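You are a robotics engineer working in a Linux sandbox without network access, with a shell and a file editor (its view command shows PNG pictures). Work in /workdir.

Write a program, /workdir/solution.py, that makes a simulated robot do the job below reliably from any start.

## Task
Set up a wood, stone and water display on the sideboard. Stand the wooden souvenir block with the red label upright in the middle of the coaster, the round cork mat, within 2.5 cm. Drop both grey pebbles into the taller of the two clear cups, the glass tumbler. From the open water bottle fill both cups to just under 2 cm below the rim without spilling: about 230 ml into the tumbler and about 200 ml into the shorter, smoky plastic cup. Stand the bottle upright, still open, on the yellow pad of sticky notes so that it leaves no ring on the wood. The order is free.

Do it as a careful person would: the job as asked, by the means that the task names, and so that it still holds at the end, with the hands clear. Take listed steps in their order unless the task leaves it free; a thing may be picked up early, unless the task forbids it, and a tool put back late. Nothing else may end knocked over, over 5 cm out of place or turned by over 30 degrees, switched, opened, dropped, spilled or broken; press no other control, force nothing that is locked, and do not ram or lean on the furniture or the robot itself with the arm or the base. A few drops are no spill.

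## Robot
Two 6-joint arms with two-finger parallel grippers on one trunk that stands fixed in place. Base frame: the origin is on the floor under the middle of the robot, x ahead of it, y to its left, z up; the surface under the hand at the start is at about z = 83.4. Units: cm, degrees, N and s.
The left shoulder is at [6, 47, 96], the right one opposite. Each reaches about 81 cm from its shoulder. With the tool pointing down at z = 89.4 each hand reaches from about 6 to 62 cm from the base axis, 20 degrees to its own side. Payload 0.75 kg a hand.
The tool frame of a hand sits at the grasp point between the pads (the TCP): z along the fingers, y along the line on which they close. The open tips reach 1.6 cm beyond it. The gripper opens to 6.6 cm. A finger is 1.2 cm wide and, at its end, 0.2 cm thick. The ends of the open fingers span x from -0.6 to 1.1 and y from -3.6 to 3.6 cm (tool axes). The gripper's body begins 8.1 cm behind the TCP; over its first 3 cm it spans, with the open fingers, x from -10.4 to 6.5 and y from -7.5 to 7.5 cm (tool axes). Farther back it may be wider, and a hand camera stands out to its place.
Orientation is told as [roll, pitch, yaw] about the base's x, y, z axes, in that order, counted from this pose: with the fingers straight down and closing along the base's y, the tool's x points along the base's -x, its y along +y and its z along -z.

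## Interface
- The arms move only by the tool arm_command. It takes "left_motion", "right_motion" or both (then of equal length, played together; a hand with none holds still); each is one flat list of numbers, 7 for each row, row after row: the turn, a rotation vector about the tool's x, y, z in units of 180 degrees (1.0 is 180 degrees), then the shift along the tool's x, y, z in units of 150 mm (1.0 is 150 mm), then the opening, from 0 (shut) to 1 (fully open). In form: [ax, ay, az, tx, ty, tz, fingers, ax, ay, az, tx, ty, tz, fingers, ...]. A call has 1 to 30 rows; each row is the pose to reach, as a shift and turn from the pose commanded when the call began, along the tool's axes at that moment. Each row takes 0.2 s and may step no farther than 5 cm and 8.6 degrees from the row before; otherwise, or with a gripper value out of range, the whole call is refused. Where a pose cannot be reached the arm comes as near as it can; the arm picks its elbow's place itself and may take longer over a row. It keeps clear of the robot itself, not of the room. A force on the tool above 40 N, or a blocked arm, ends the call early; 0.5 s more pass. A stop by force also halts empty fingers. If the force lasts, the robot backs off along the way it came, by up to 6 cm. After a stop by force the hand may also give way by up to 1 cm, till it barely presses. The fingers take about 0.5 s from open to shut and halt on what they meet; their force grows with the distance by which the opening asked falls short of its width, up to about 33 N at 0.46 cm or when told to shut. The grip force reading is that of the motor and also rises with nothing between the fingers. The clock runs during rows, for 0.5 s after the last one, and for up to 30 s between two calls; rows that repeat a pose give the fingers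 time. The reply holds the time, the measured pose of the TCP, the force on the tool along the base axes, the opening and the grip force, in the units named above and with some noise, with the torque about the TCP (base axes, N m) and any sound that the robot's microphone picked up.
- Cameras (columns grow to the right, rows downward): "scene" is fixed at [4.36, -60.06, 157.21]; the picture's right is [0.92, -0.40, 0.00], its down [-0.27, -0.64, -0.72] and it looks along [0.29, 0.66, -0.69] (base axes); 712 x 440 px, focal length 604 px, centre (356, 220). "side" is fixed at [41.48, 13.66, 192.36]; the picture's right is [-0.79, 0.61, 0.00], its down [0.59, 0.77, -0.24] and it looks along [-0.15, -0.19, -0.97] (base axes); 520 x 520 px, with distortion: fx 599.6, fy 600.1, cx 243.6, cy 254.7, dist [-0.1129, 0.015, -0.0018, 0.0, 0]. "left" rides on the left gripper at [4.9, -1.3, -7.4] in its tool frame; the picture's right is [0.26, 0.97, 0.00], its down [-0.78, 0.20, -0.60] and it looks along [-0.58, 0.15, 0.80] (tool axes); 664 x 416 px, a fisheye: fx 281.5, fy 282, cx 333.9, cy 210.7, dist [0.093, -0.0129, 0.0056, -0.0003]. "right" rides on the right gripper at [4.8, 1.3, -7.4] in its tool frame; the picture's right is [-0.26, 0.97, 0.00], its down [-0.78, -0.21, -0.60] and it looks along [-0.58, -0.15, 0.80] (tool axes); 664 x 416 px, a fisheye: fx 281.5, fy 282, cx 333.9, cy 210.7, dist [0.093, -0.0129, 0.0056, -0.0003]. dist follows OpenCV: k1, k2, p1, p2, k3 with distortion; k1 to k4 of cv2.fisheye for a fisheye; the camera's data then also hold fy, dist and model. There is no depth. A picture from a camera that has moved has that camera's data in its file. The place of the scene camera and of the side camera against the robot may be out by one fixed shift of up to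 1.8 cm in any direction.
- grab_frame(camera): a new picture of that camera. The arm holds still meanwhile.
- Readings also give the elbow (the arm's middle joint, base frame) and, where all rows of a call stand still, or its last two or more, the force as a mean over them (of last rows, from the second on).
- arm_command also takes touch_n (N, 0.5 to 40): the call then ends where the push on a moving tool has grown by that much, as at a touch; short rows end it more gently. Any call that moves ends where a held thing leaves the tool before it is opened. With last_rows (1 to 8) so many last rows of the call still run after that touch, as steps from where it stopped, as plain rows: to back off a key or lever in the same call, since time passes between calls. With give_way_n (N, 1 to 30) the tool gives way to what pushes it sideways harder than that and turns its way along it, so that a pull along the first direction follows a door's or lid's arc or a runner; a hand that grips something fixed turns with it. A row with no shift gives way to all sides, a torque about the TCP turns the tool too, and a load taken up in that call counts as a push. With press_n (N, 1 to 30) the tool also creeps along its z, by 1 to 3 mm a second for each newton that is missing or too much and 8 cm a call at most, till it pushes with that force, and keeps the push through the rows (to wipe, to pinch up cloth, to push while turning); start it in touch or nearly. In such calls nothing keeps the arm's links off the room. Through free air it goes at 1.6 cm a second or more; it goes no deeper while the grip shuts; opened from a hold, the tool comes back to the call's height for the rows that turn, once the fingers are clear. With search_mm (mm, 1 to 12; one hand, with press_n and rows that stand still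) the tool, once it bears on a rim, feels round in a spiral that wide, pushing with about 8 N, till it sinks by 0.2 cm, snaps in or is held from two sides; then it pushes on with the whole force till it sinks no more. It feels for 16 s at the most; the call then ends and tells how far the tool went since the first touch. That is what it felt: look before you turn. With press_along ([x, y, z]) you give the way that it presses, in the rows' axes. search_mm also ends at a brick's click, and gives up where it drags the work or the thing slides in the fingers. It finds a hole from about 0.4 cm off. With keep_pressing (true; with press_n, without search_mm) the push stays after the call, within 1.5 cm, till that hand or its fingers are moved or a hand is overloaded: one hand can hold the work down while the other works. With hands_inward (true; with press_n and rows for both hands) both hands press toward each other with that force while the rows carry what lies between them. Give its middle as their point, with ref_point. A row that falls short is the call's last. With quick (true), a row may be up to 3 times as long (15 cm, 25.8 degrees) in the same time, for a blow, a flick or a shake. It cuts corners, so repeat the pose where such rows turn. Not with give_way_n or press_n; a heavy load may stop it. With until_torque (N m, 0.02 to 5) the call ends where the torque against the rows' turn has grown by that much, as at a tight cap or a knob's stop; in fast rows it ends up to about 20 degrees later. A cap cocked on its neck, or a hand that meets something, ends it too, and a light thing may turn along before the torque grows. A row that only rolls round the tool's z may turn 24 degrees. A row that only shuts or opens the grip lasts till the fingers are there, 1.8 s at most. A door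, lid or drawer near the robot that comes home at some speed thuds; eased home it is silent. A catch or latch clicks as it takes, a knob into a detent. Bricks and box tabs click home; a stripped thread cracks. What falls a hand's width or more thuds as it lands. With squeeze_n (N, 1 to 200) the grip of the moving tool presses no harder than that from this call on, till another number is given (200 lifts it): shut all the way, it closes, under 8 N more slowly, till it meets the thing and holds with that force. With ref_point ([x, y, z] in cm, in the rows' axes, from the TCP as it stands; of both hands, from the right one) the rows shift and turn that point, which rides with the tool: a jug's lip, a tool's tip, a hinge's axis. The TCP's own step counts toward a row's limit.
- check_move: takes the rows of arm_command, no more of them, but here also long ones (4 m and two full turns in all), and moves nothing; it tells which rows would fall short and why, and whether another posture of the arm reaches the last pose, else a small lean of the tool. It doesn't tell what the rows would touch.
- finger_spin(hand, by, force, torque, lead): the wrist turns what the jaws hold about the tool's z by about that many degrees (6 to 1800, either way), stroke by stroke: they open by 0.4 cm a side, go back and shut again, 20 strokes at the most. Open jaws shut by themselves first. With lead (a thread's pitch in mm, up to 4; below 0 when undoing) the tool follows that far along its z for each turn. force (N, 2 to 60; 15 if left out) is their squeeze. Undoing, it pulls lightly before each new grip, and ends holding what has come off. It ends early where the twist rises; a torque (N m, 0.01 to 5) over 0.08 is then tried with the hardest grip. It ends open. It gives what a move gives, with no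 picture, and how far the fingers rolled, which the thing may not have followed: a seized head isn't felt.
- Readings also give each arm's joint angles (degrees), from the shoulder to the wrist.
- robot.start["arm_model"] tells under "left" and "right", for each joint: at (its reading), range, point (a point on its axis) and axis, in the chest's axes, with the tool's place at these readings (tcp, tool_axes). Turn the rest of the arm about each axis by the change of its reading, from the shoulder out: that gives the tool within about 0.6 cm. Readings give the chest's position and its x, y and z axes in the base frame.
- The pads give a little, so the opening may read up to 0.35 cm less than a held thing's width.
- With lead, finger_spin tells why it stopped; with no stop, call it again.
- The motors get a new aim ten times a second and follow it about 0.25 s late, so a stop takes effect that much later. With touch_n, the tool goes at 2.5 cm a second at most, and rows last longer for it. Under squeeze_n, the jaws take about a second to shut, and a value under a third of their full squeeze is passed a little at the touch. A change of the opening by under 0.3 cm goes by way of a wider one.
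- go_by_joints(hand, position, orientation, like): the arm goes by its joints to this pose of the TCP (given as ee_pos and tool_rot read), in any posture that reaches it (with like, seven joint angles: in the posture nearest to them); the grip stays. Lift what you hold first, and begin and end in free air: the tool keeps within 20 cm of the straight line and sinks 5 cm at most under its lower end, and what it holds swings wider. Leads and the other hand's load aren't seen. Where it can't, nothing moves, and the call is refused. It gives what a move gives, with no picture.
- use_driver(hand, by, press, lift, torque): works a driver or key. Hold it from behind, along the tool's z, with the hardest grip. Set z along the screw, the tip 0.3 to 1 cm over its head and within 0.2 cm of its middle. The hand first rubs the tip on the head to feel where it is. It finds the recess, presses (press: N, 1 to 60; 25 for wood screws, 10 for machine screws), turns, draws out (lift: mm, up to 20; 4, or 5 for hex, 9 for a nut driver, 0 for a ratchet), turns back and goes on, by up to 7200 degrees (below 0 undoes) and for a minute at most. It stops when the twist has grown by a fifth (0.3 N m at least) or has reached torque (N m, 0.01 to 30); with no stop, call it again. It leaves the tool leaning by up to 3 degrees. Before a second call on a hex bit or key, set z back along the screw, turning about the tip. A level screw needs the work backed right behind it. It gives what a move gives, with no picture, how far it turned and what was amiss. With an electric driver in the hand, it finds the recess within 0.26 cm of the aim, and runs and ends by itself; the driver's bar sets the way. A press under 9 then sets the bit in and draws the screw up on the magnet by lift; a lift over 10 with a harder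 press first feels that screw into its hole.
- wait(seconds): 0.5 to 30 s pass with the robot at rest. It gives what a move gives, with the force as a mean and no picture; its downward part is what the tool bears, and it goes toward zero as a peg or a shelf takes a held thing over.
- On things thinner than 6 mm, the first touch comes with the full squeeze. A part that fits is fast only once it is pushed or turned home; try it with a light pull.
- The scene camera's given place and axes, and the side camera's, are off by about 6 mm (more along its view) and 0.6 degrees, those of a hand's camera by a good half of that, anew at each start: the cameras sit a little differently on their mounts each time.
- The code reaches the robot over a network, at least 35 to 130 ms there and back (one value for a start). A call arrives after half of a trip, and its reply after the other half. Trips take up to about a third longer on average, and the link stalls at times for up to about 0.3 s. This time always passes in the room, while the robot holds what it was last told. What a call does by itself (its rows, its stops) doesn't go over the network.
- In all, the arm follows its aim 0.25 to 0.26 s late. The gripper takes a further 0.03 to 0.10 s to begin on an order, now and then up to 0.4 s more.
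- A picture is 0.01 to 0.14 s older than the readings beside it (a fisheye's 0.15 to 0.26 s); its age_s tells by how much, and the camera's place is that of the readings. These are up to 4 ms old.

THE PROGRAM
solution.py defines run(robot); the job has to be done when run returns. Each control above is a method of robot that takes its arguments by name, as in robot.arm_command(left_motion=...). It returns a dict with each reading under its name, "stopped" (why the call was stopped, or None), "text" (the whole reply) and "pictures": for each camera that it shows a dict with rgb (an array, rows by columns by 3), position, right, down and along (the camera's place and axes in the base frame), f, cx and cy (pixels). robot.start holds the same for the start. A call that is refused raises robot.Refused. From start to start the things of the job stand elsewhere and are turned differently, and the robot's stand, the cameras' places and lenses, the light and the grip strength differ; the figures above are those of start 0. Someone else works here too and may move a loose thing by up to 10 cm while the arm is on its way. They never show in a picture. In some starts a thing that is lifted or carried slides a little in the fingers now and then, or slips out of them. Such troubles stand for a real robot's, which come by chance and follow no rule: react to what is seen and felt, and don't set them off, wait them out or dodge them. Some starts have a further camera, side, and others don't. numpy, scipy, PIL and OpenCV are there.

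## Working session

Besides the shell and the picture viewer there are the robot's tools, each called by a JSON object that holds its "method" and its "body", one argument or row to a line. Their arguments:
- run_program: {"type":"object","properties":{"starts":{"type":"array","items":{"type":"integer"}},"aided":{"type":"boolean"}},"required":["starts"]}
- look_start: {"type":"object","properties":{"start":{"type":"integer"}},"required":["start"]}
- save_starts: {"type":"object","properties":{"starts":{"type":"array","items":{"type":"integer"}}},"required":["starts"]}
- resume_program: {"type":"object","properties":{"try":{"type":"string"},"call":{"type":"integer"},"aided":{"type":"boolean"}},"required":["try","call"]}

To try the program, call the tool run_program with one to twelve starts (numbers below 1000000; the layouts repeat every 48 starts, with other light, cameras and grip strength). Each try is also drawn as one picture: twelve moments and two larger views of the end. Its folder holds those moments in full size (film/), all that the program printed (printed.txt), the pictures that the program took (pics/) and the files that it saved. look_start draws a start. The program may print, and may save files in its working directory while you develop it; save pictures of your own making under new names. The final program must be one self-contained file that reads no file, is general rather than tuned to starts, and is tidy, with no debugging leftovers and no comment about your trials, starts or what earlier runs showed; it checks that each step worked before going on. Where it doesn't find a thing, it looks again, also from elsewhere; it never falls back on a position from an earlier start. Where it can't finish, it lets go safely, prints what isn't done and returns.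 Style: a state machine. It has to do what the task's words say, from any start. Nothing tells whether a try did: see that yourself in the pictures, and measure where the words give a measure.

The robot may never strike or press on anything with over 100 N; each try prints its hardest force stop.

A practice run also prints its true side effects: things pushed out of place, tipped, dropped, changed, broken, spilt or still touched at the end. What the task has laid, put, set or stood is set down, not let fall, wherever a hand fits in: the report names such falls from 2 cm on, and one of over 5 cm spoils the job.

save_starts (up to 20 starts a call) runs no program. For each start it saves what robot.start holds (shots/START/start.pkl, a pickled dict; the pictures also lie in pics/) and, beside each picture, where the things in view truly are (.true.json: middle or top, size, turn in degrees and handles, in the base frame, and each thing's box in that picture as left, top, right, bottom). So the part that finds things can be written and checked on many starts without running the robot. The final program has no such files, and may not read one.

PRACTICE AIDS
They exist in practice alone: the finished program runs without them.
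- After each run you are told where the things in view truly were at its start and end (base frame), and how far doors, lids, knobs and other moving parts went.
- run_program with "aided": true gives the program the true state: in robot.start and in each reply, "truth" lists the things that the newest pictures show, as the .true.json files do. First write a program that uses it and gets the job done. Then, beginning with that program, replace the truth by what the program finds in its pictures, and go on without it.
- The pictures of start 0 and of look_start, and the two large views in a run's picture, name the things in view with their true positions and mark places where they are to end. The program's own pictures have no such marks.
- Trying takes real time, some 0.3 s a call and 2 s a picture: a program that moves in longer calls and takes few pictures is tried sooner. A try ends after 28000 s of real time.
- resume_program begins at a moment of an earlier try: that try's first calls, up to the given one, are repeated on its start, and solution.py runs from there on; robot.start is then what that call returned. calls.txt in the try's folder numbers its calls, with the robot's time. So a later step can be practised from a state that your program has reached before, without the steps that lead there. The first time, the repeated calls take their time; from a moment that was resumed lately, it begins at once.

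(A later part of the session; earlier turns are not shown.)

{"method": "run_program", "body": {
  "starts": [150,151,152,153,154,155,156,157],
  "aided": true
}}

```text
start 150: the program ran to its end; ended at 419 s after 315 calls; force stops 0; side effects: none; picture: runs/021_start150/film.png
truly, at the start (base frame, cm): wooden souvenir block middle [36.7, 4.9, 89.7], turned -90.0 degrees; coaster top [32.1, 26.4, 84.0], turned -29.0 degrees; pebble middle [46.8, -20.2, 84.1], turned 4.0 degrees; tumbler middle [38.4, -10.0, 88.0], turned 177.0 degrees; pebble middle [50.3, -30.3, 84.1], turned 179.0 degrees; water bottle middle [33.4, -21.2, 94.1], turned -161.0 degrees; clear pen cup middle [49.5, -7.1, 87.2], turned -59.0 degrees; sticky notes middle [53.7, -22.3, 83.9], turned -179.0 degrees; model ship middle [45.2, 58.0, 103.6], turned -90.0 degrees; forest picture block middle [39.5, 49.7, 87.4], turned -90.0 degrees; coaster middle [32.1, 26.4, 83.7], turned -29.0 degrees; keepsake chest lid middle [50.4, 21.0, 95.4], turned to -0.0 degrees (shut 0.0, open 92.0); camera middle [48.5, 16.6, 101.1], turned -90.0 degrees; lid middle [47.0, -38.8, 84.1], turned -90.0 degrees; keepsake chest middle [50.7, 21.0, 89.0], turned -90.0 degrees; keepsake chest drawer middle [48.6, 21.0, 85.7], slid to 0.0 (shut 0.0, open 9.0)
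truly, at the end (base frame, cm): wooden souvenir block middle [32.5, 25.9, 90.3], turned -90.0 degrees; coaster top [32.1, 26.4, 84.0], turned -29.0 degrees; pebble middle [38.9, -10.1, 85.3], turned 34.0 degrees; tumbler middle [38.4, -10.0, 88.0], turned 177.0 degrees; pebble middle [38.6, -7.8, 85.3], turned 106.0 degrees; water bottle middle [53.5, -21.9, 95.1], turned -169.0 degrees; clear pen cup middle [49.5, -7.1, 87.2], turned -59.0 degrees; sticky notes middle [53.7, -22.3, 83.9], turned -179.0 degrees; model ship middle [45.2, 58.0, 103.6], turned -90.0 degrees; forest picture block middle [39.5, 49.7, 87.4], turned -90.0 degrees; right light bar button middle [52.2, -59.3, 95.6], slid to -0.0 (shut 0.0, open 0.3); coaster middle [32.1, 26.4, 83.7], turned -29.0 degrees; lid middle [47.0, -38.8, 84.1], turned -90.0 degrees; camera middle [48.5, 16.6, 101.1], turned -90.0 degrees; keepsake chest lid middle [50.4, 21.0, 95.4], turned to -0.0 degrees (shut 0.0, open 92.0)
truly, parts that move: keepsake chest lid turns from 0 (shut) to 92 (open) degrees: -0 at the start, -0 to -0 on the way, -0 at the end; keepsake chest drawer slides from 0 (shut) to 90 (open) mm: 0 at the start, 0 to 0 on the way, 0 at the end; right light bar button slides from 0 (shut) to 3 (open) mm: -0 at the start, -0 to -0 on the way, -0 at the end; sideboard drawer slides from 0 (shut) to 195 (open) mm: 0 at the start, 0 to 0 on the way, 0 at the end

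start 151: the program ran to its end; ended at 415 s after 329 calls; force stops 0; side effects: none; picture: runs/021_start151/film.png
truly, at the start (base frame, cm): wooden souvenir block middle [42.7, -6.3, 89.7], turned -90.0 degrees; coaster top [39.4, 14.3, 84.0], turned -40.0 degrees; pebble middle [38.9, -29.8, 84.1], turned 123.0 degrees; tumbler middle [39.0, -22.1, 88.0], turned -90.0 degrees; pebble middle [35.6, -34.6, 84.1], turned -126.0 degrees; water bottle middle [43.5, -40.8, 94.1], turned -165.0 degrees; clear pen cup middle [49.6, -22.6, 87.2], turned 90.0 degrees; sticky notes middle [55.0, -35.6, 83.9], turned 179.0 degrees; model ship middle [50.3, 57.9, 103.6], turned -90.0 degrees; forest picture block middle [44.5, 49.7, 87.4], turned -90.0 degrees; lid middle [52.0, -50.1, 84.1], turned -90.0 degrees; brass trophy middle [55.0, -6.0, 93.1], turned -90.0 degrees
truly, at the end (base frame, cm): wooden souvenir block middle [39.1, 13.4, 90.3], turned -105.0 degrees; coaster top [39.4, 14.3, 84.0], turned -41.0 degrees; tumbler middle [41.0, -15.1, 88.0], turned -90.0 degrees; pebble middle [40.8, -14.3, 85.3], turned -116.0 degrees; water bottle middle [54.7, -35.7, 95.1], turned -174.0 degrees; clear pen cup middle [49.6, -22.6, 87.2], turned 90.0 degrees; sticky notes middle [55.0, -35.6, 83.9], turned 179.0 degrees; model ship middle [50.3, 57.9, 103.6], turned -90.0 degrees; forest picture block middle [44.5, 49.7, 87.4], turned -90.0 degrees; right light bar button middle [57.2, -59.3, 95.6], slid to -0.0 (shut 0.0, open 0.3); lid middle [52.0, -50.1, 84.1], turned -90.0 degrees
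truly, parts that move: right light bar button slides from 0 (shut) to 3 (open) mm: -0 at the start, -0 to -0 on the way, -0 at the end; keepsake chest lid turns from 0 (shut) to 92 (open) degrees: -0 at the start, -0 to -0 on the way, -0 at the end; keepsake chest drawer slides from 0 (shut) to 90 (open) mm: 0 at the start, 0 to 0 on the way, 0 at the end; sideboard drawer slides from 0 (shut) to 195 (open) mm: 0 at the start, 0 to 0 on the way, 0 at the end
Trouble: the tumbler is not where it was.

start 152: the program ran to its end; ended at 446 s after 349 calls; force stops 0; side effects: none; picture: runs/021_start152/film.png
truly, at the start (base frame, cm): wooden souvenir block middle [33.1, 13.3, 89.7], turned -90.0 degrees; coaster top [33.1, 26.7, 84.0], turned -82.0 degrees; pebble middle [28.9, -23.4, 84.1], turned 23.0 degrees; tumbler middle [35.2, -12.6, 88.0], turned -94.0 degrees; pebble middle [40.5, -23.8, 84.1], turned 162.0 degrees; water bottle middle [38.5, -41.3, 94.1], turned 105.0 degrees; clear pen cup middle [52.9, -7.7, 87.2], turned -80.0 degrees; sticky notes middle [51.8, -23.3, 83.9], turned -21.0 degrees; model ship middle [45.3, 58.0, 103.6], turned -90.0 degrees; forest picture block middle [39.5, 49.7, 87.4], turned -90.0 degrees; lid middle [47.0, -39.9, 84.1], turned -90.0 degrees; coaster middle [33.1, 26.7, 83.7], turned -82.0 degrees; keepsake chest lid middle [50.4, 19.9, 95.4], turned to -0.0 degrees (shut 0.0, open 92.0); camera middle [48.5, 15.5, 101.1], turned -90.0 degrees; right light bar button middle [52.2, -59.3, 95.6], slid to -0.0 (shut 0.0, open 0.3); keepsake chest middle [50.7, 19.9, 89.0], turned -90.0 degrees
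truly, at the end (base frame, cm): wooden souvenir block middle [32.6, 26.5, 90.3], turned -88.0 degrees; coaster top [33.2, 26.6, 84.0], turned -82.0 degrees; pebble middle [28.9, -23.4, 84.1], turned 23.0 degrees; tumbler middle [35.2, -12.6, 88.0], turned -94.0 degrees; pebble middle [36.4, -11.9, 85.3], turned 170.0 degrees; water bottle middle [51.1, -23.0, 95.1], turned 103.0 degrees; clear pen cup middle [52.9, -7.7, 87.2], turned -80.0 degrees; sticky notes middle [51.8, -23.3, 83.9], turned -21.0 degrees; model ship middle [45.3, 58.0, 103.6], turned -90.0 degrees; forest picture block middle [39.5, 49.7, 87.4], turned -90.0 degrees; right light bar button middle [52.2, -59.3, 95.6], slid to -0.0 (shut 0.0, open 0.3); coaster middle [33.2, 26.6, 83.7], turned -82.0 degrees; lid middle [47.0, -39.9, 84.1], turned -90.0 degrees; camera middle [48.5, 15.5, 101.1], turned -90.0 degrees; keepsake chest lid middle [50.4, 19.9, 95.4], turned to -0.0 degrees (shut 0.0, open 92.0)
truly, parts that move: keepsake chest lid turns from 0 (shut) to 92 (open) degrees: -0 at the start, -0 to -0 on the way, -0 at the end; right light bar button slides from 0 (shut) to 3 (open) mm: -0 at the start, -0 to -0 on the way, -0 at the end; keepsake chest drawer slides from 0 (shut) to 90 (open) mm: 0 at the start, 0 to 0 on the way, 0 at the end; sideboard drawer slides from 0 (shut) to 195 (open) mm: 0 at the start, 0 to 0 on the way, 0 at the end
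Trouble: the pebble 2 is not where it was.
Trouble: the pebble 2 is not where it was.
Trouble: the pebble 2 is not where it was.
Trouble: the pebble 2 is not where it was.
Trouble: the pebble 2 is not where it was.
Not done: drop the other pebble into the tumbler.

start 153: the program ran to its end; ended at 381 s after 324 calls; force stops 0; side effects: none; picture: runs/021_start153/film.png
truly, at the start (base frame, cm): wooden souvenir block middle [37.5, -13.1, 89.7], turned -90.0 degrees; coaster top [35.0, 7.7, 84.0], turned 14.0 degrees; pebble middle [34.4, -38.9, 84.1], turned -105.0 degrees; tumbler middle [35.6, -25.5, 88.0], turned -17.0 degrees; pebble middle [30.0, -33.7, 84.1], turned -54.0 degrees; water bottle middle [45.1, -45.5, 94.1], turned -8.0 degrees; clear pen cup middle [49.4, -18.5, 87.2], turned 97.0 degrees; sticky notes middle [53.7, -29.6, 83.9], turned -109.0 degrees; model ship middle [45.2, 58.0, 103.6], turned -90.0 degrees; forest picture block middle [39.5, 49.7, 87.4], turned -90.0 degrees; right light bar button middle [52.2, -59.3, 95.6], slid to -0.0 (shut 0.0, open 0.3); lid middle [47.0, -52.5, 84.1], turned -90.0 degrees; brass trophy middle [50.0, -8.4, 93.1], turned -90.0 degrees
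truly, at the end (base frame, cm): wooden souvenir block middle [34.9, 7.2, 90.3], turned -105.0 degrees; coaster top [35.0, 7.7, 84.0], turned 14.0 degrees; pebble middle [36.0, -25.7, 85.3], turned -89.0 degrees; tumbler middle [35.6, -25.5, 88.0], turned -17.0 degrees; pebble middle [34.2, -26.6, 85.3], turned -160.0 degrees; water bottle middle [53.7, -29.8, 95.1], turned 1.0 degrees; clear pen cup middle [49.4, -18.5, 87.2], turned 97.0 degrees; sticky notes middle [53.7, -29.6, 83.9], turned -109.0 degrees; model ship middle [45.2, 58.0, 103.6], turned -90.0 degrees; forest picture block middle [39.5, 49.7, 87.4], turned -90.0 degrees; right light bar button middle [52.2, -59.3, 95.6], slid to -0.0 (shut 0.0, open 0.3); lid middle [47.0, -52.5, 84.1], turned -90.0 degrees
truly, parts that move: right light bar button slides from 0 (shut) to 3 (open) mm: -0 at the start, -0 to -0 on the way, -0 at the end; keepsake chest lid turns from 0 (shut) to 92 (open) degrees: -0 at the start, -0 to -0 on the way, -0 at the end; keepsake chest drawer slides from 0 (shut) to 90 (open) mm: 0 at the start, 0 to 0 on the way, 0 at the end; sideboard drawer slides from 0 (shut) to 195 (open) mm: 0 at the start, 0 to 0 on the way, 0 at the end

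start 154: the program ran to its end; ended at 433 s after 342 calls; force stops 0; side effects: none; picture: runs/021_start154/film.png
truly, at the start (base frame, cm): wooden souvenir block middle [37.5, -1.9, 89.7], turned -90.0 degrees; coaster top [32.1, 28.0, 84.0], turned 77.0 degrees; pebble middle [36.8, -23.6, 84.1], turned -138.0 degrees; tumbler middle [30.5, -13.9, 88.0], turned -165.0 degrees; pebble middle [41.4, -14.5, 84.1], turned -114.0 degrees; water bottle middle [39.4, -30.5, 94.1], turned 5.0 degrees; clear pen cup middle [50.2, -7.1, 87.2], turned -135.0 degrees; sticky notes middle [52.2, -32.3, 83.9], turned -72.0 degrees; model ship middle [45.2, 68.0, 103.6], turned -90.0 degrees; forest picture block middle [39.5, 59.7, 87.4], turned -90.0 degrees; coaster middle [32.1, 28.0, 83.7], turned 77.0 degrees; lid middle [47.0, -41.2, 84.1], turned -90.0 degrees; keepsake chest lid middle [50.4, 18.6, 95.4], turned to -0.0 degrees (shut 0.0, open 92.0); camera middle [48.5, 14.2, 101.1], turned -90.0 degrees
truly, at the end (base frame, cm): wooden souvenir block middle [32.0, 27.8, 90.3], turned -89.0 degrees; coaster top [32.2, 27.9, 84.0], turned 77.0 degrees; pebble middle [29.0, -15.7, 85.6], turned -39.0 degrees; tumbler middle [30.5, -13.9, 88.0], turned -165.0 degrees; pebble middle [30.5, -13.1, 85.3], turned 43.0 degrees; water bottle middle [52.0, -32.6, 95.1], turned 5.0 degrees; clear pen cup middle [50.2, -7.1, 87.2], turned -135.0 degrees; sticky notes middle [52.2, -32.3, 83.9], turned -72.0 degrees; right light bar button middle [52.2, -49.3, 95.6], slid to -0.0 (shut 0.0, open 0.3); model ship middle [45.2, 68.0, 103.6], turned -90.0 degrees; forest picture block middle [39.5, 59.7, 87.4], turned -90.0 degrees; coaster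 middle [32.2, 27.9, 83.7], turned 77.0 degrees; lid middle [47.0, -41.2, 84.1], turned -90.0 degrees; keepsake chest lid middle [50.4, 18.6, 95.4], turned to -0.0 degrees (shut 0.0, open 92.0); camera middle [48.5, 14.2, 101.1], turned -90.0 degrees
truly, parts that move: keepsake chest lid turns from 0 (shut) to 92 (open) degrees: -0 at the start, -0 to -0 on the way, -0 at the end; right light bar button slides from 0 (shut) to 3 (open) mm: -0 at the start, -0 to -0 on the way, -0 at the end; keepsake chest drawer slides from 0 (shut) to 90 (open) mm: 0 at the start, 0 to 0 on the way, 0 at the end; sideboard drawer slides from 0 (shut) to 195 (open) mm: 0 at the start, 0 to 0 on the way, 0 at the end

start 155: the program ran to its end; ended at 401 s after 310 calls; force stops 0; side effects: none; picture: runs/021_start155/film.png
truly, at the start (base frame, cm): wooden souvenir block middle [30.3, 13.5, 89.7], turned -90.0 degrees; coaster top [36.1, 34.3, 84.0], turned -3.0 degrees; pebble middle [30.8, -11.6, 84.1], turned 144.0 degrees; tumbler middle [34.0, 0.5, 88.0], turned -90.0 degrees; pebble middle [34.2, -17.6, 84.1], turned 37.0 degrees; water bottle middle [41.0, -18.5, 94.1], turned -90.0 degrees; clear pen cup middle [48.1, -2.3, 87.2], turned -156.0 degrees; sticky notes middle [49.7, -17.7, 83.9], turned 172.0 degrees; camera middle [48.5, 27.9, 101.1], turned -90.0 degrees; brass trophy middle [50.0, 16.6, 93.1], turned -90.0 degrees; keepsake chest lid middle [50.4, 32.3, 95.4], turned to -0.0 degrees (shut 0.0, open 92.0); lid middle [47.0, -27.5, 84.1], turned -90.0 degrees; coaster middle [36.1, 34.3, 83.7], turned -3.0 degrees; keepsake chest middle [50.7, 32.3, 89.0], turned -90.0 degrees; keepsake chest drawer middle [48.6, 32.3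, 85.7], slid to 0.0 (shut 0.0, open 9.0); sideboard drawer middle [39.1, 15.8, 73.6], slid to 0.0 (shut 0.0, open 19.5)
truly, at the end (base frame, cm): wooden souvenir block middle [35.6, 34.5, 90.3], turned -75.0 degrees; pebble middle [34.9, -0.3, 85.2], turned -52.0 degrees; tumbler middle [34.0, 0.5, 88.0], turned -90.0 degrees; pebble middle [34.4, 2.0, 85.3], turned -16.0 degrees; water bottle middle [49.3, -17.8, 95.1], turned -88.0 degrees; clear pen cup middle [48.1, -2.3, 87.2], turned -156.0 degrees; sticky notes middle [49.7, -17.7, 83.9], turned 172.0 degrees; right light bar button middle [52.2, -49.3, 95.6], slid to -0.0 (shut 0.0, open 0.3); camera middle [48.5, 27.9, 101.1], turned -90.0 degrees; model ship middle [45.3, 68.0, 103.6], turned -90.0 degrees; keepsake chest lid middle [50.4, 32.3, 95.4], turned to -0.0 degrees (shut 0.0, open 92.0); coaster middle [36.2, 34.2, 83.7], turned -3.0 degrees; forest picture block middle [39.5, 59.7, 87.4], turned -90.0 degrees; keepsake chest middle [50.7, 32.3, 89.0], turned -90.0 degrees; keepsake chest drawer middle [48.6, 32.3, 85.7], slid to 0.0 (shut 0.0, open 9.0); lid middle [47.0, -27.5, 84.1], turned -90.0 degrees
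truly, parts that move: keepsake chest lid turns from 0 (shut) to 92 (open) degrees: -0 at the start, -0 to -0 on the way, -0 at the end; keepsake chest drawer slides from 0 (shut) to 90 (open) mm: 0 at the start, 0 to 0 on the way, 0 at the end; sideboard drawer slides from 0 (shut) to 195 (open) mm: 0 at the start, 0 to 0 on the way, 0 at the end; right light bar button slides from 0 (shut) to 3 (open) mm: -0 at the start, -0 to -0 on the way, -0 at the end

start 156: the program ran to its end; ended at 523 s after 402 calls; force stops 0; side effects: pebble on the floor; picture: runs/021_start156/film.png
truly, at the start (base frame, cm): wooden souvenir block middle [37.5, -8.9, 89.7], turned -90.0 degrees; coaster top [35.6, 20.2, 84.0], turned -80.0 degrees; pebble middle [30.9, -32.4, 84.1], turned 10.0 degrees; tumbler middle [39.9, -25.6, 88.0], turned -74.0 degrees; pebble middle [43.3, -17.1, 84.1], turned 24.0 degrees; water bottle middle [40.1, -37.7, 94.1], turned -153.0 degrees; clear pen cup middle [54.2, -15.9, 87.2], turned 80.0 degrees; sticky notes middle [52.8, -39.8, 83.9], turned 27.0 degrees; right light bar button middle [52.2, -54.3, 95.6], slid to -0.0 (shut 0.0, open 0.3); model ship middle [45.2, 63.0, 103.6], turned -90.0 degrees; lid middle [47.0, -48.3, 84.1], turned -90.0 degrees; forest picture block middle [39.5, 54.7, 87.4], turned -90.0 degrees; coaster middle [35.6, 20.2, 83.7], turned -80.0 degrees
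truly, at the end (base frame, cm): wooden souvenir block middle [35.2, 19.5, 90.3], turned -105.0 degrees; coaster top [35.6, 20.3, 84.0], turned -80.0 degrees; pebble middle [-1.4, -37.1, 0.6], turned 146.0 degrees; tumbler middle [39.9, -25.6, 88.0], turned -74.0 degrees; pebble middle [40.2, -26.3, 85.3], turned 0.0 degrees; water bottle middle [52.8, -39.9, 95.1], turned 162.0 degrees; clear pen cup middle [54.2, -15.9, 87.2], turned 80.0 degrees; sticky notes middle [52.8, -39.8, 83.9], turned 27.0 degrees; model ship middle [45.2, 63.0, 103.6], turned -90.0 degrees; right light bar button middle [52.2, -54.3, 95.6], slid to -0.0 (shut 0.0, open 0.3); forest picture block middle [39.5, 54.7, 87.4], turned -90.0 degrees; lid middle [47.0, -48.3, 84.1], turned -90.0 degrees; coaster middle [35.6, 20.3, 83.7], turned -80.0 degrees
truly, parts that move: right light bar button slides from 0 (shut) to 3 (open) mm: -0 at the start, -0 to -0 on the way, -0 at the end; keepsake chest lid turns from 0 (shut) to 92 (open) degrees: -0 at the start, -0 to -0 on the way, -0 at the end; keepsake chest drawer slides from 0 (shut) to 90 (open) mm: 0 at the start, 0 to 0 on the way, 0 at the end; sideboard drawer slides from 0 (shut) to 195 (open) mm: 0 at the start, 0 to 0 on the way, 0 at the end
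Trouble: the right arm stopped: stopped in row 11 (right hand): the held thing left the tool; the commanded pose is now the measured one.
Trouble: the pebble 1 is not to be seen.
Trouble: the pebble 1 is not to be seen.
Trouble: the pebble 1 is not to be seen.
Trouble: the pebble 1 is not to be seen.
The cup has +51 ml against its mark.
Not done: drop one pebble into the tumbler.
Not done: fill the plastic cup.

start 157: the program ran to its end; ended at 442 s after 343 calls; force stops 1, the hardest at 40 N; side effects: none; picture: runs/021_start157/film.png
truly, at the start (base frame, cm): wooden souvenir block middle [39.8, -7.1, 89.7], turned -90.0 degrees; coaster top [33.3, 17.3, 84.0], turned 32.0 degrees; pebble middle [35.7, -34.4, 84.1], turned -117.0 degrees; tumbler middle [29.3, -15.9, 88.0], turned 165.0 degrees; pebble middle [31.7, -34.0, 84.1], turned -99.0 degrees; water bottle middle [39.1, -28.2, 94.1], turned -98.0 degrees; clear pen cup middle [52.0, -17.8, 87.2], turned 58.0 degrees; sticky notes middle [49.2, -29.7, 83.9], turned -96.0 degrees; model ship middle [45.2, 58.0, 103.6], turned -90.0 degrees; forest picture block middle [39.5, 49.7, 87.4], turned -90.0 degrees; right light bar button middle [52.2, -59.3, 95.6], slid to -0.0 (shut 0.0, open 0.3); lid middle [47.0, -50.1, 84.1], turned -90.0 degrees; coaster middle [33.3, 17.3, 83.7], turned 32.0 degrees; brass trophy middle [50.0, -6.0, 93.1], turned -90.0 degrees
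truly, at the end (base frame, cm): wooden souvenir block middle [33.1, 16.2, 90.3], turned -103.0 degrees; coaster top [33.4, 17.3, 84.0], turned 32.0 degrees; pebble middle [31.1, -16.5, 85.2], turned 168.0 degrees; tumbler middle [29.3, -15.9, 88.0], turned 165.0 degrees; pebble middle [27.9, -16.7, 85.3], turned -96.0 degrees; water bottle middle [48.7, -29.6, 95.1], turned -117.0 degrees; clear pen cup middle [52.0, -17.8, 87.2], turned 58.0 degrees; sticky notes middle [49.2, -29.7, 83.9], turned -96.0 degrees; model ship middle [45.2, 58.0, 103.6], turned -90.0 degrees; forest picture block middle [39.5, 49.7, 87.4], turned -90.0 degrees; right light bar button middle [52.2, -59.3, 95.6], slid to -0.0 (shut 0.0, open 0.3); lid middle [47.0, -50.1, 84.1], turned -90.0 degrees; coaster middle [33.4, 17.3, 83.7], turned 32.0 degrees
truly, parts that move: right light bar button slides from 0 (shut) to 3 (open) mm: -0 at the start, -0 to -0 on the way, -0 at the end; keepsake chest lid turns from 0 (shut) to 92 (open) degrees: -0 at the start, -0 to -0 on the way, -0 at the end; keepsake chest drawer slides from 0 (shut) to 90 (open) mm: 0 at the start, 0 to 0 on the way, 0 at the end; sideboard drawer slides from 0 (shut) to 195 (open) mm: 0 at the start, 0 to 0 on the way, 0 at the end
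Trouble: the right arm stopped: stopped in row 1 (right hand): the force on the tool passed its limit at 40 N (the readings are from after the stop); the commanded pose is now the measured one.
```

```bash
cd /workdir; cp -r src v/src_run021; for s in 150 151 152 153 154 155 156 157; do echo "$s: $(grep 'level v' runs/021_start$s/dev.txt | grep calm | sed 's/.*peak \([0-9.]*\) (\([0-9.]*\)) est \([0-9.]*\).*/\1(\2)\/\3/' | tr '\n' ' ')"; done; echo; sed -n 2,3p runs/021_start152/dev.txt | cut -c1-200; grep -n "pebble 2" runs/021_start152/dev.txt | grep -v "choice look\|== " | cut -c1-170 | head -14; grep "grasp the pebble" runs/021_start152/dev.txt | cut -c1-130 | head -3; echo; grep -B9 -A8 "force on the tool" runs/021_start157/dev.txt | grep -v TEXT | cut -c1-170 | head -20; echo; grep "inside\|MOVED pebble\|MOVED tumbler" runs/021_start151/dev.txt | cut -c1-140
```

```text
150: 6.35(0.53)/6.35 7.20(0.50)/7.23 4.80(0.62)/4.79 5.80(0.62)/5.79 
151: 6.50(0.52)/6.45 7.45(0.40)/7.40 4.65(0.39)/4.61 5.75(0.48)/5.73 
152: 6.05(0.43)/6.19 7.60(0.37)/7.48 4.80(0.81)/4.78 5.75(0.83)/5.74 
153: 6.05(0.40)/6.14 7.40(0.48)/7.40 4.65(0.85)/4.63 5.55(0.85)/5.55 
154: 6.60(0.46)/6.57 7.40(0.47)/7.36 4.70(0.64)/4.68 5.65(0.72)/5.67 
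155: 6.65(0.61)/6.61 7.40(0.55)/7.37 4.50(0.59)/4.52 5.80(0.63)/5.79 
156: 6.20(0.37)/6.22 7.45(0.49)/7.44 6.85(0.38)/6.91 
157: 6.15(0.51)/6.20 7.15(0.45)/7.27 4.85(0.59)/4.81 5.85(0.67)/5.80 

 33  30.1     wall 0.64@[ 58.5 -25. ] coaster 0.84[-0.2  0.1] block 0.62[0.1 0.2] trophy 0.45[-0.1 -0. ] chest 0.63[ 0.1 -0.1] bottle 0.65[0.7 0.2] tumbler 0.53[ 0.6 -0. ] cup 0.50[0.
 33  30.1    4 0.2] pad 0.84[0.3 0.1] lid 0.72[0.5 0.3] pebble 1 0.66[ 0.4 -0.1] pebble 2 0.51[ 0.1 -0. ] lamp 0.51@[ 53.  -57.9]
3: 33  30.1    4 0.2] pad 0.84[0.3 0.1] lid 0.72[0.5 0.3] pebble 1 0.66[ 0.4 -0.1] pebble 2 0.51[ 0.1 -0. ] lamp 0.51@[ 53.  -57.9]
41:116 158.7    spot pebble 2 v22 right range 17 scores [0.25 0.28 0.16 0.24 0.39] NONE
42:116 158.7 !! Trouble: the pebble 2 is not where it was.
46:124 171.1    spot pebble 2 v23 right range 31 scores [0.42 0.44 0.43 0.4  0.48] err [ 0.79  0.16 -0.06] yaw 29 tilt 0.1
47:124 171.1    spot pebble 2 v24 right range 31 scores [0.59 0.48 0.46 0.21 0.4 ] err [ 0.64 -0.3   0.02] yaw 29 tilt 0.1
48:124 171.1    refind pebble 2 [23, 24]  0.50[ 29.5 -23.4   0.5]; -> [ 29.45 -23.45   0.52] True truth [ 28.9 -23.4  83.4]
51:128 178.9    spot pebble 2 v25 right range 18 scores [0.38 0.22 0.26 0.22 0.25] NONE
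52:128 178.9 !! Trouble: the pebble 2 is not where it was.
56:136 191.5    spot pebble 2 v26 right range 31 scores [0.37 0.39 0.39 0.42 0.32] err [ 0.91  0.16 -0.01] yaw 29 tilt 0.1
57:136 191.5    spot pebble 2 v27 right range 30 scores [0.62 0.62 0.19 0.39 0.46] err [ 0.68 -0.26  0.03] yaw 29 tilt 0.1
58:136 191.5    refind pebble 2 [26, 27]  0.50[ 29.6 -23.4   0.5]; -> [ 29.6  -23.45   0.52] True truth [ 28.9 -23.4  83.4]
61:140 199.4    spot pebble 2 v28 right range 18 scores [0.18 0.24 0.21 0.3  0.3 ] NONE
62:140 199.4 !! Trouble: the pebble 2 is not where it was.
66:148 212.1    spot pebble 2 v29 right range 31 scores [0.38 0.37 0.45 0.4  0.3 ] err [0.91 0.15 0.04] yaw 30 tilt 0.1
 73 105.7    choice grasp the pebble cost 0.7 [75. 90.  0.] q [ 34.  16.  94.   0.  70. -41.]
112 150.7    choice grasp the pebble cost 1.5 [-172.5   90.     0. ] q [  46.   -1.  117.    0.   64. -141.]
124 171.1    choice grasp the pebble cost 0.6 [-157.5   90.     0. ] q [  45.   -0.  116.    0.   64. -157.]

 33  31.4 == pick_block block
 33  31.4    choice grasp the block cost 9.6 21 q [ 35.  11.  90.  27.  64. -64.]
 36  59.2    spot block v12 right range 28 scores [0.57 0.55 0.35 0.45 0.55] err [-0.2   0.8  -0.14] yaw 1 tilt 0.3
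 40  63.2    spot block v13 right range 24 scores [0.58 0.31 0.41 0.4  0.58] err [-0.22  0.74  0.09] yaw 1 tilt 0.6
 44  68.8    grasp right err [ 0.07  0.08 -0.01] 0.4deg F [ 2. -1.  7.] w 0.94
 47  72.8 == place_block block
 50  80.0    choice look at the coaster cost 1.1 [-22.5  52.   26. ] q [ 80. -21. 140. -44.  48.  84.]
 53  84.3    spot coaster v14 left range 26 scores [0.74 0.49 0.74 0.74 0.61] err [-0.51  0.03  0.17] yaw -0 tilt 0.4
 53  84.3    held v14 [0.08 0.14 0.13 0.14 0.13] change [0. 0. 0.] [0. 0. 0.] tilt 0.2 w 0.94 true tilt 2 centre err [0.02 0.8  0.25]
 57  89.5 !! Trouble: the right arm stopped: stopped in row 1 (right hand): the force on the tool passed its limit at 40 N (the readings are from after the stop); the com
 57  89.5 == recover block
 57  89.5 == place_block block
 59  94.2    choice look at the coaster cost 0.5 [-22.5  52.   26. ] q [ 80. -21. 140. -44.  48.  84.]
 61  95.2    spot coaster v15 left range 26 scores [0.75 0.75 0.62 0.49 0.75] err [-0.54  0.03  0.23] yaw -0 tilt 0.5
 61  95.2    held v15 [0.11 0.11 0.1  0.08 0.07] change [0. 0. 0.] [0. 0. 0.] tilt 0.3 w 0.94 true tilt 2 centre err [-0.14  0.48 -0.04]

 78 116.1    TRUTH MOVED tumbler [39.0, -22.1, 88.0] -> [41.1, -15.1, 88.0] tilt 0
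120 167.0    TRUTH MOVED pebble2.0 [40.3, -14.8, 94.2] -> [41.0, -14.7, 85.3] tilt 0
120 167.0    inside v24 1
153 208.1    TRUTH MOVED pebble3.0 [40.9, -15.1, 94.3] -> [40.6, -16.9, 85.2] tilt 170
153 208.1    TRUTH MOVED pebble2.0 [41.0, -14.7, 85.3] -> [40.8, -14.3, 85.3] tilt 0
153 208.1    inside v29 2
```

```bash
cd /workdir; grep -B10 -A1 "held thing left" runs/021_start156/dev.txt | grep -v TEXT | cut -c1-170 | head -13; grep "MOVED pebble" runs/021_start156/dev.txt | cut -c1-120; sed -n '/== aim_bottle cup/,/== place_bottle/p' runs/021_start156/dev.txt | cut -c1-190
```

```text
 72 102.5    refind block [15, 16]  0.53[35.2 20.4 -0.2] 0.53[35.2 20.4 -0.2]; 0.52[35.3 20.5 -0.2] 0.42[34.9 19.4 -0.2]; -> [35.16 20.39 -0.25] True truth [35.43 20.37 8
 72 102.5    spot coaster v15 left range 34 scores [0.55 0.55 0.55 0.36 0.55] err [-0.62 -0.04 -0.07] yaw 0 tilt 0.3
 72 102.5 == pick_pebble pebble 1
 72 102.5    choice grasp the pebble cost 2.1 [22.5 80.   0. ] q [ 32. -16. 133.  -2.  53.  11.]
 77 114.0    spot pebble 1 v17 right range 18 scores [0.72 0.59 0.39 0.72 0.42] err [-0.03  0.2   0.1 ] yaw 1 tilt 0.0
 81 117.7    spot pebble 1 v18 right range 13 scores [0.63 0.45 0.37 0.48 0.35] err [-0.01  0.22 -0.09] yaw 1 tilt 0.0
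 88 124.2    touch_down right err [ 0.15 -0.06 -0.05] 0.3deg F [ 2. -2.  8.] w 4.57 above [ 0.15 -0.06  0.25]
 91 127.1    grasp right err [-0.03 -0.1  -0.38] 0.3deg F [0. 2. 0.] w 1.93
 92 128.7 == drop_pebble pebble 1
 92 128.7    choice reach into the tumbler cost 0.3 [-135.   90.  180.] q [ 33.  10.  89.  -0.  81. -12.]
 93 131.8 !! Trouble: the right arm stopped: stopped in row 11 (right hand): the held thing left the tool; the commanded pose is now the measured one.
 93 131.8 == recover pebble 1
100 140.4    TRUTH MOVED pebble3.0 [30.9, -32.4, 84.1] -> [-1.4, -37.1, 0.6] tilt 0
222 319.7    TRUTH MOVED pebble2.0 [40.2, -25.5, 94.1] -> [40.2, -26.3, 85.3] tilt 0
314 415.4 == aim_bottle cup
316 416.4    held v71 [0.57 0.43 0.56 0.53 0.51] change [0.06 0.04 0.01] [ 0.1 -0.4  0. ] tilt 45.0 w 5.98 true tilt 45 centre err [0.34 0.35 0.12]
316 416.4    choice pour into the cup cost 5.0 [-37.5  78.    1.2] q [ 36.  16. 113. -58. -26.  94.]
316 416.4    choice look at the cup cost 19.0 [-52.5  52.   46. ] q [56.  3. 84. -3. 55.  5.]
319 420.9    spot cup v72 left range 47 scores [0.49 0.25 0.48 0.48 0.49] err [-0.5   0.67  0.11] yaw -0 tilt 0.2
324 433.3    held v73 [0.57 0.55 0.55 0.54 0.57] change [ 0.46 -0.04 -0.02] [-0.1 -3.5  0. ] tilt 44.3 w 5.92 true tilt 45 centre err [0.2  0.47 0.01]
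324 433.3    choice look at the cup cost 19.0 [-52.5  52.   46. ] q [56.  3. 84. -3. 55.  5.]
326 434.7    spot cup v74 left range 48 scores [0.42 0.45 0.33 0.44 0.45] err [-0.3   0.46  0.06] yaw -0 tilt 0.2
326 434.7 == pour cup
334 444.6    level v75 tilt 89.7 91 peak 0.10 (0.27) est 1.05+-0.66 bias -0.9 ease 25 content 213 prior 1.51 
338 447.4    level v76 tilt 91.4 92 peak 0.10 (0.27) est 1.76+-1.02 bias -1.9 ease 25 content 191 prior 2.03 
342 450.1    level v77 tilt 93.5 94 peak 0.10 (0.27) est 2.02+-1.37 bias -3.3 ease 26 content 178 prior 2.75 
346 452.8    level v78 tilt 96.0 97 peak 0.10 (0.27) est 1.73+-1.69 bias -4.9 ease 26 content 170 prior 3.11 
350 455.3    level v79 tilt 97.5 98 peak 0.10 (0.27) est 1.85+-1.80 bias -6.1 ease 26 content 160 prior 2.68 
354 457.9    level v80 tilt 99.3 100 peak 0.10 (0.27) est 2.73+-1.81 bias -6.4 ease 26 content 134 prior 2.83 
358 460.4    level v81 tilt 101.2 102 peak 0.10 (0.27) est 3.62+-1.68 bias -6.4 ease 26 content 106 prior 3.68 
361 462.2    level v82 tilt 101.6 102 peak 0.10 (0.27) est 4.21+-1.54 bias -6.3 ease 26 content 88 prior 4.19 
365 468.9 == check_level cup
367 469.9    level v83 tilt 45.5 46 peak 6.85 (0.38) est 6.91+-0.58 bias -0.1 ease 27 content 5 prior 4.63 calm
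367 469.9 !! The cup has +51 ml against its mark.
367 469.9 == place_bottle bottle
```

```bash
cd /workdir && ls && wc -l src/*.py
```

```text
build.sh
dev
pics
runs
shots
solution.py
src
start0
v
    87 src/00_head.py
   155 src/10_view.py
    54 src/20_arm.py
   111 src/30_calib.py
   263 src/40_shapes.py
   201 src/50_plan.py
   102 src/55_scene.py
   293 src/60_hand.py
   169 src/70_choose.py
   135 src/80_water.py
   456 src/90_job.py
  2026 total
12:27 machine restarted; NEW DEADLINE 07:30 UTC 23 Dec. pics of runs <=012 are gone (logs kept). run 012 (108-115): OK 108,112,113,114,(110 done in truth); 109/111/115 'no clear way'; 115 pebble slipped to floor
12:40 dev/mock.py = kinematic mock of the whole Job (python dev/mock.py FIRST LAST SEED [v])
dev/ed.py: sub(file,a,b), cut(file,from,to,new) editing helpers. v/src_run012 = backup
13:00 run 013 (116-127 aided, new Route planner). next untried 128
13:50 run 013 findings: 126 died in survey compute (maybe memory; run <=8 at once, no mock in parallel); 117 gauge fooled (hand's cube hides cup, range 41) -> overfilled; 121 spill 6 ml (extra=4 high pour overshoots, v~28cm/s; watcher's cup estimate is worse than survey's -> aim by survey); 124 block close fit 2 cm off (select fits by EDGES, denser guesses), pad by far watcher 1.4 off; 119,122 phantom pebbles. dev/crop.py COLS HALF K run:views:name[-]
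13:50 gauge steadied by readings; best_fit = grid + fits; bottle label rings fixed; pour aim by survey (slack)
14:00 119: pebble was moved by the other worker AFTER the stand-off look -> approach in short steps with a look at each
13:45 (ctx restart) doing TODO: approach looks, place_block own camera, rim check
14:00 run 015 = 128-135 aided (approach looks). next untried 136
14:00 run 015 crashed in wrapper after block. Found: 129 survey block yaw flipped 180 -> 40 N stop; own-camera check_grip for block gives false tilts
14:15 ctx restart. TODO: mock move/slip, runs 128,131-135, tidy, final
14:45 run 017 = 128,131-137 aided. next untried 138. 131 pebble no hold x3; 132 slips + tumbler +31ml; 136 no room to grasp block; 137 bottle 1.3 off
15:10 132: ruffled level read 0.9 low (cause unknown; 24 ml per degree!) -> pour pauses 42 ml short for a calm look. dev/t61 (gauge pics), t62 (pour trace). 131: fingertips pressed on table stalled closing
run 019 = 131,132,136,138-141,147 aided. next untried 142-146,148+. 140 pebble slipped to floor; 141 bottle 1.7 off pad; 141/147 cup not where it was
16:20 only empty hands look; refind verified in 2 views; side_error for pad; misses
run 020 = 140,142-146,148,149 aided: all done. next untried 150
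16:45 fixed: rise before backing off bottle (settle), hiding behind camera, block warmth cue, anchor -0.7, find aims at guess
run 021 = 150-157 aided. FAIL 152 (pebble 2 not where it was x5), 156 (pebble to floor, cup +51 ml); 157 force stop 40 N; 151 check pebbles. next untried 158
```

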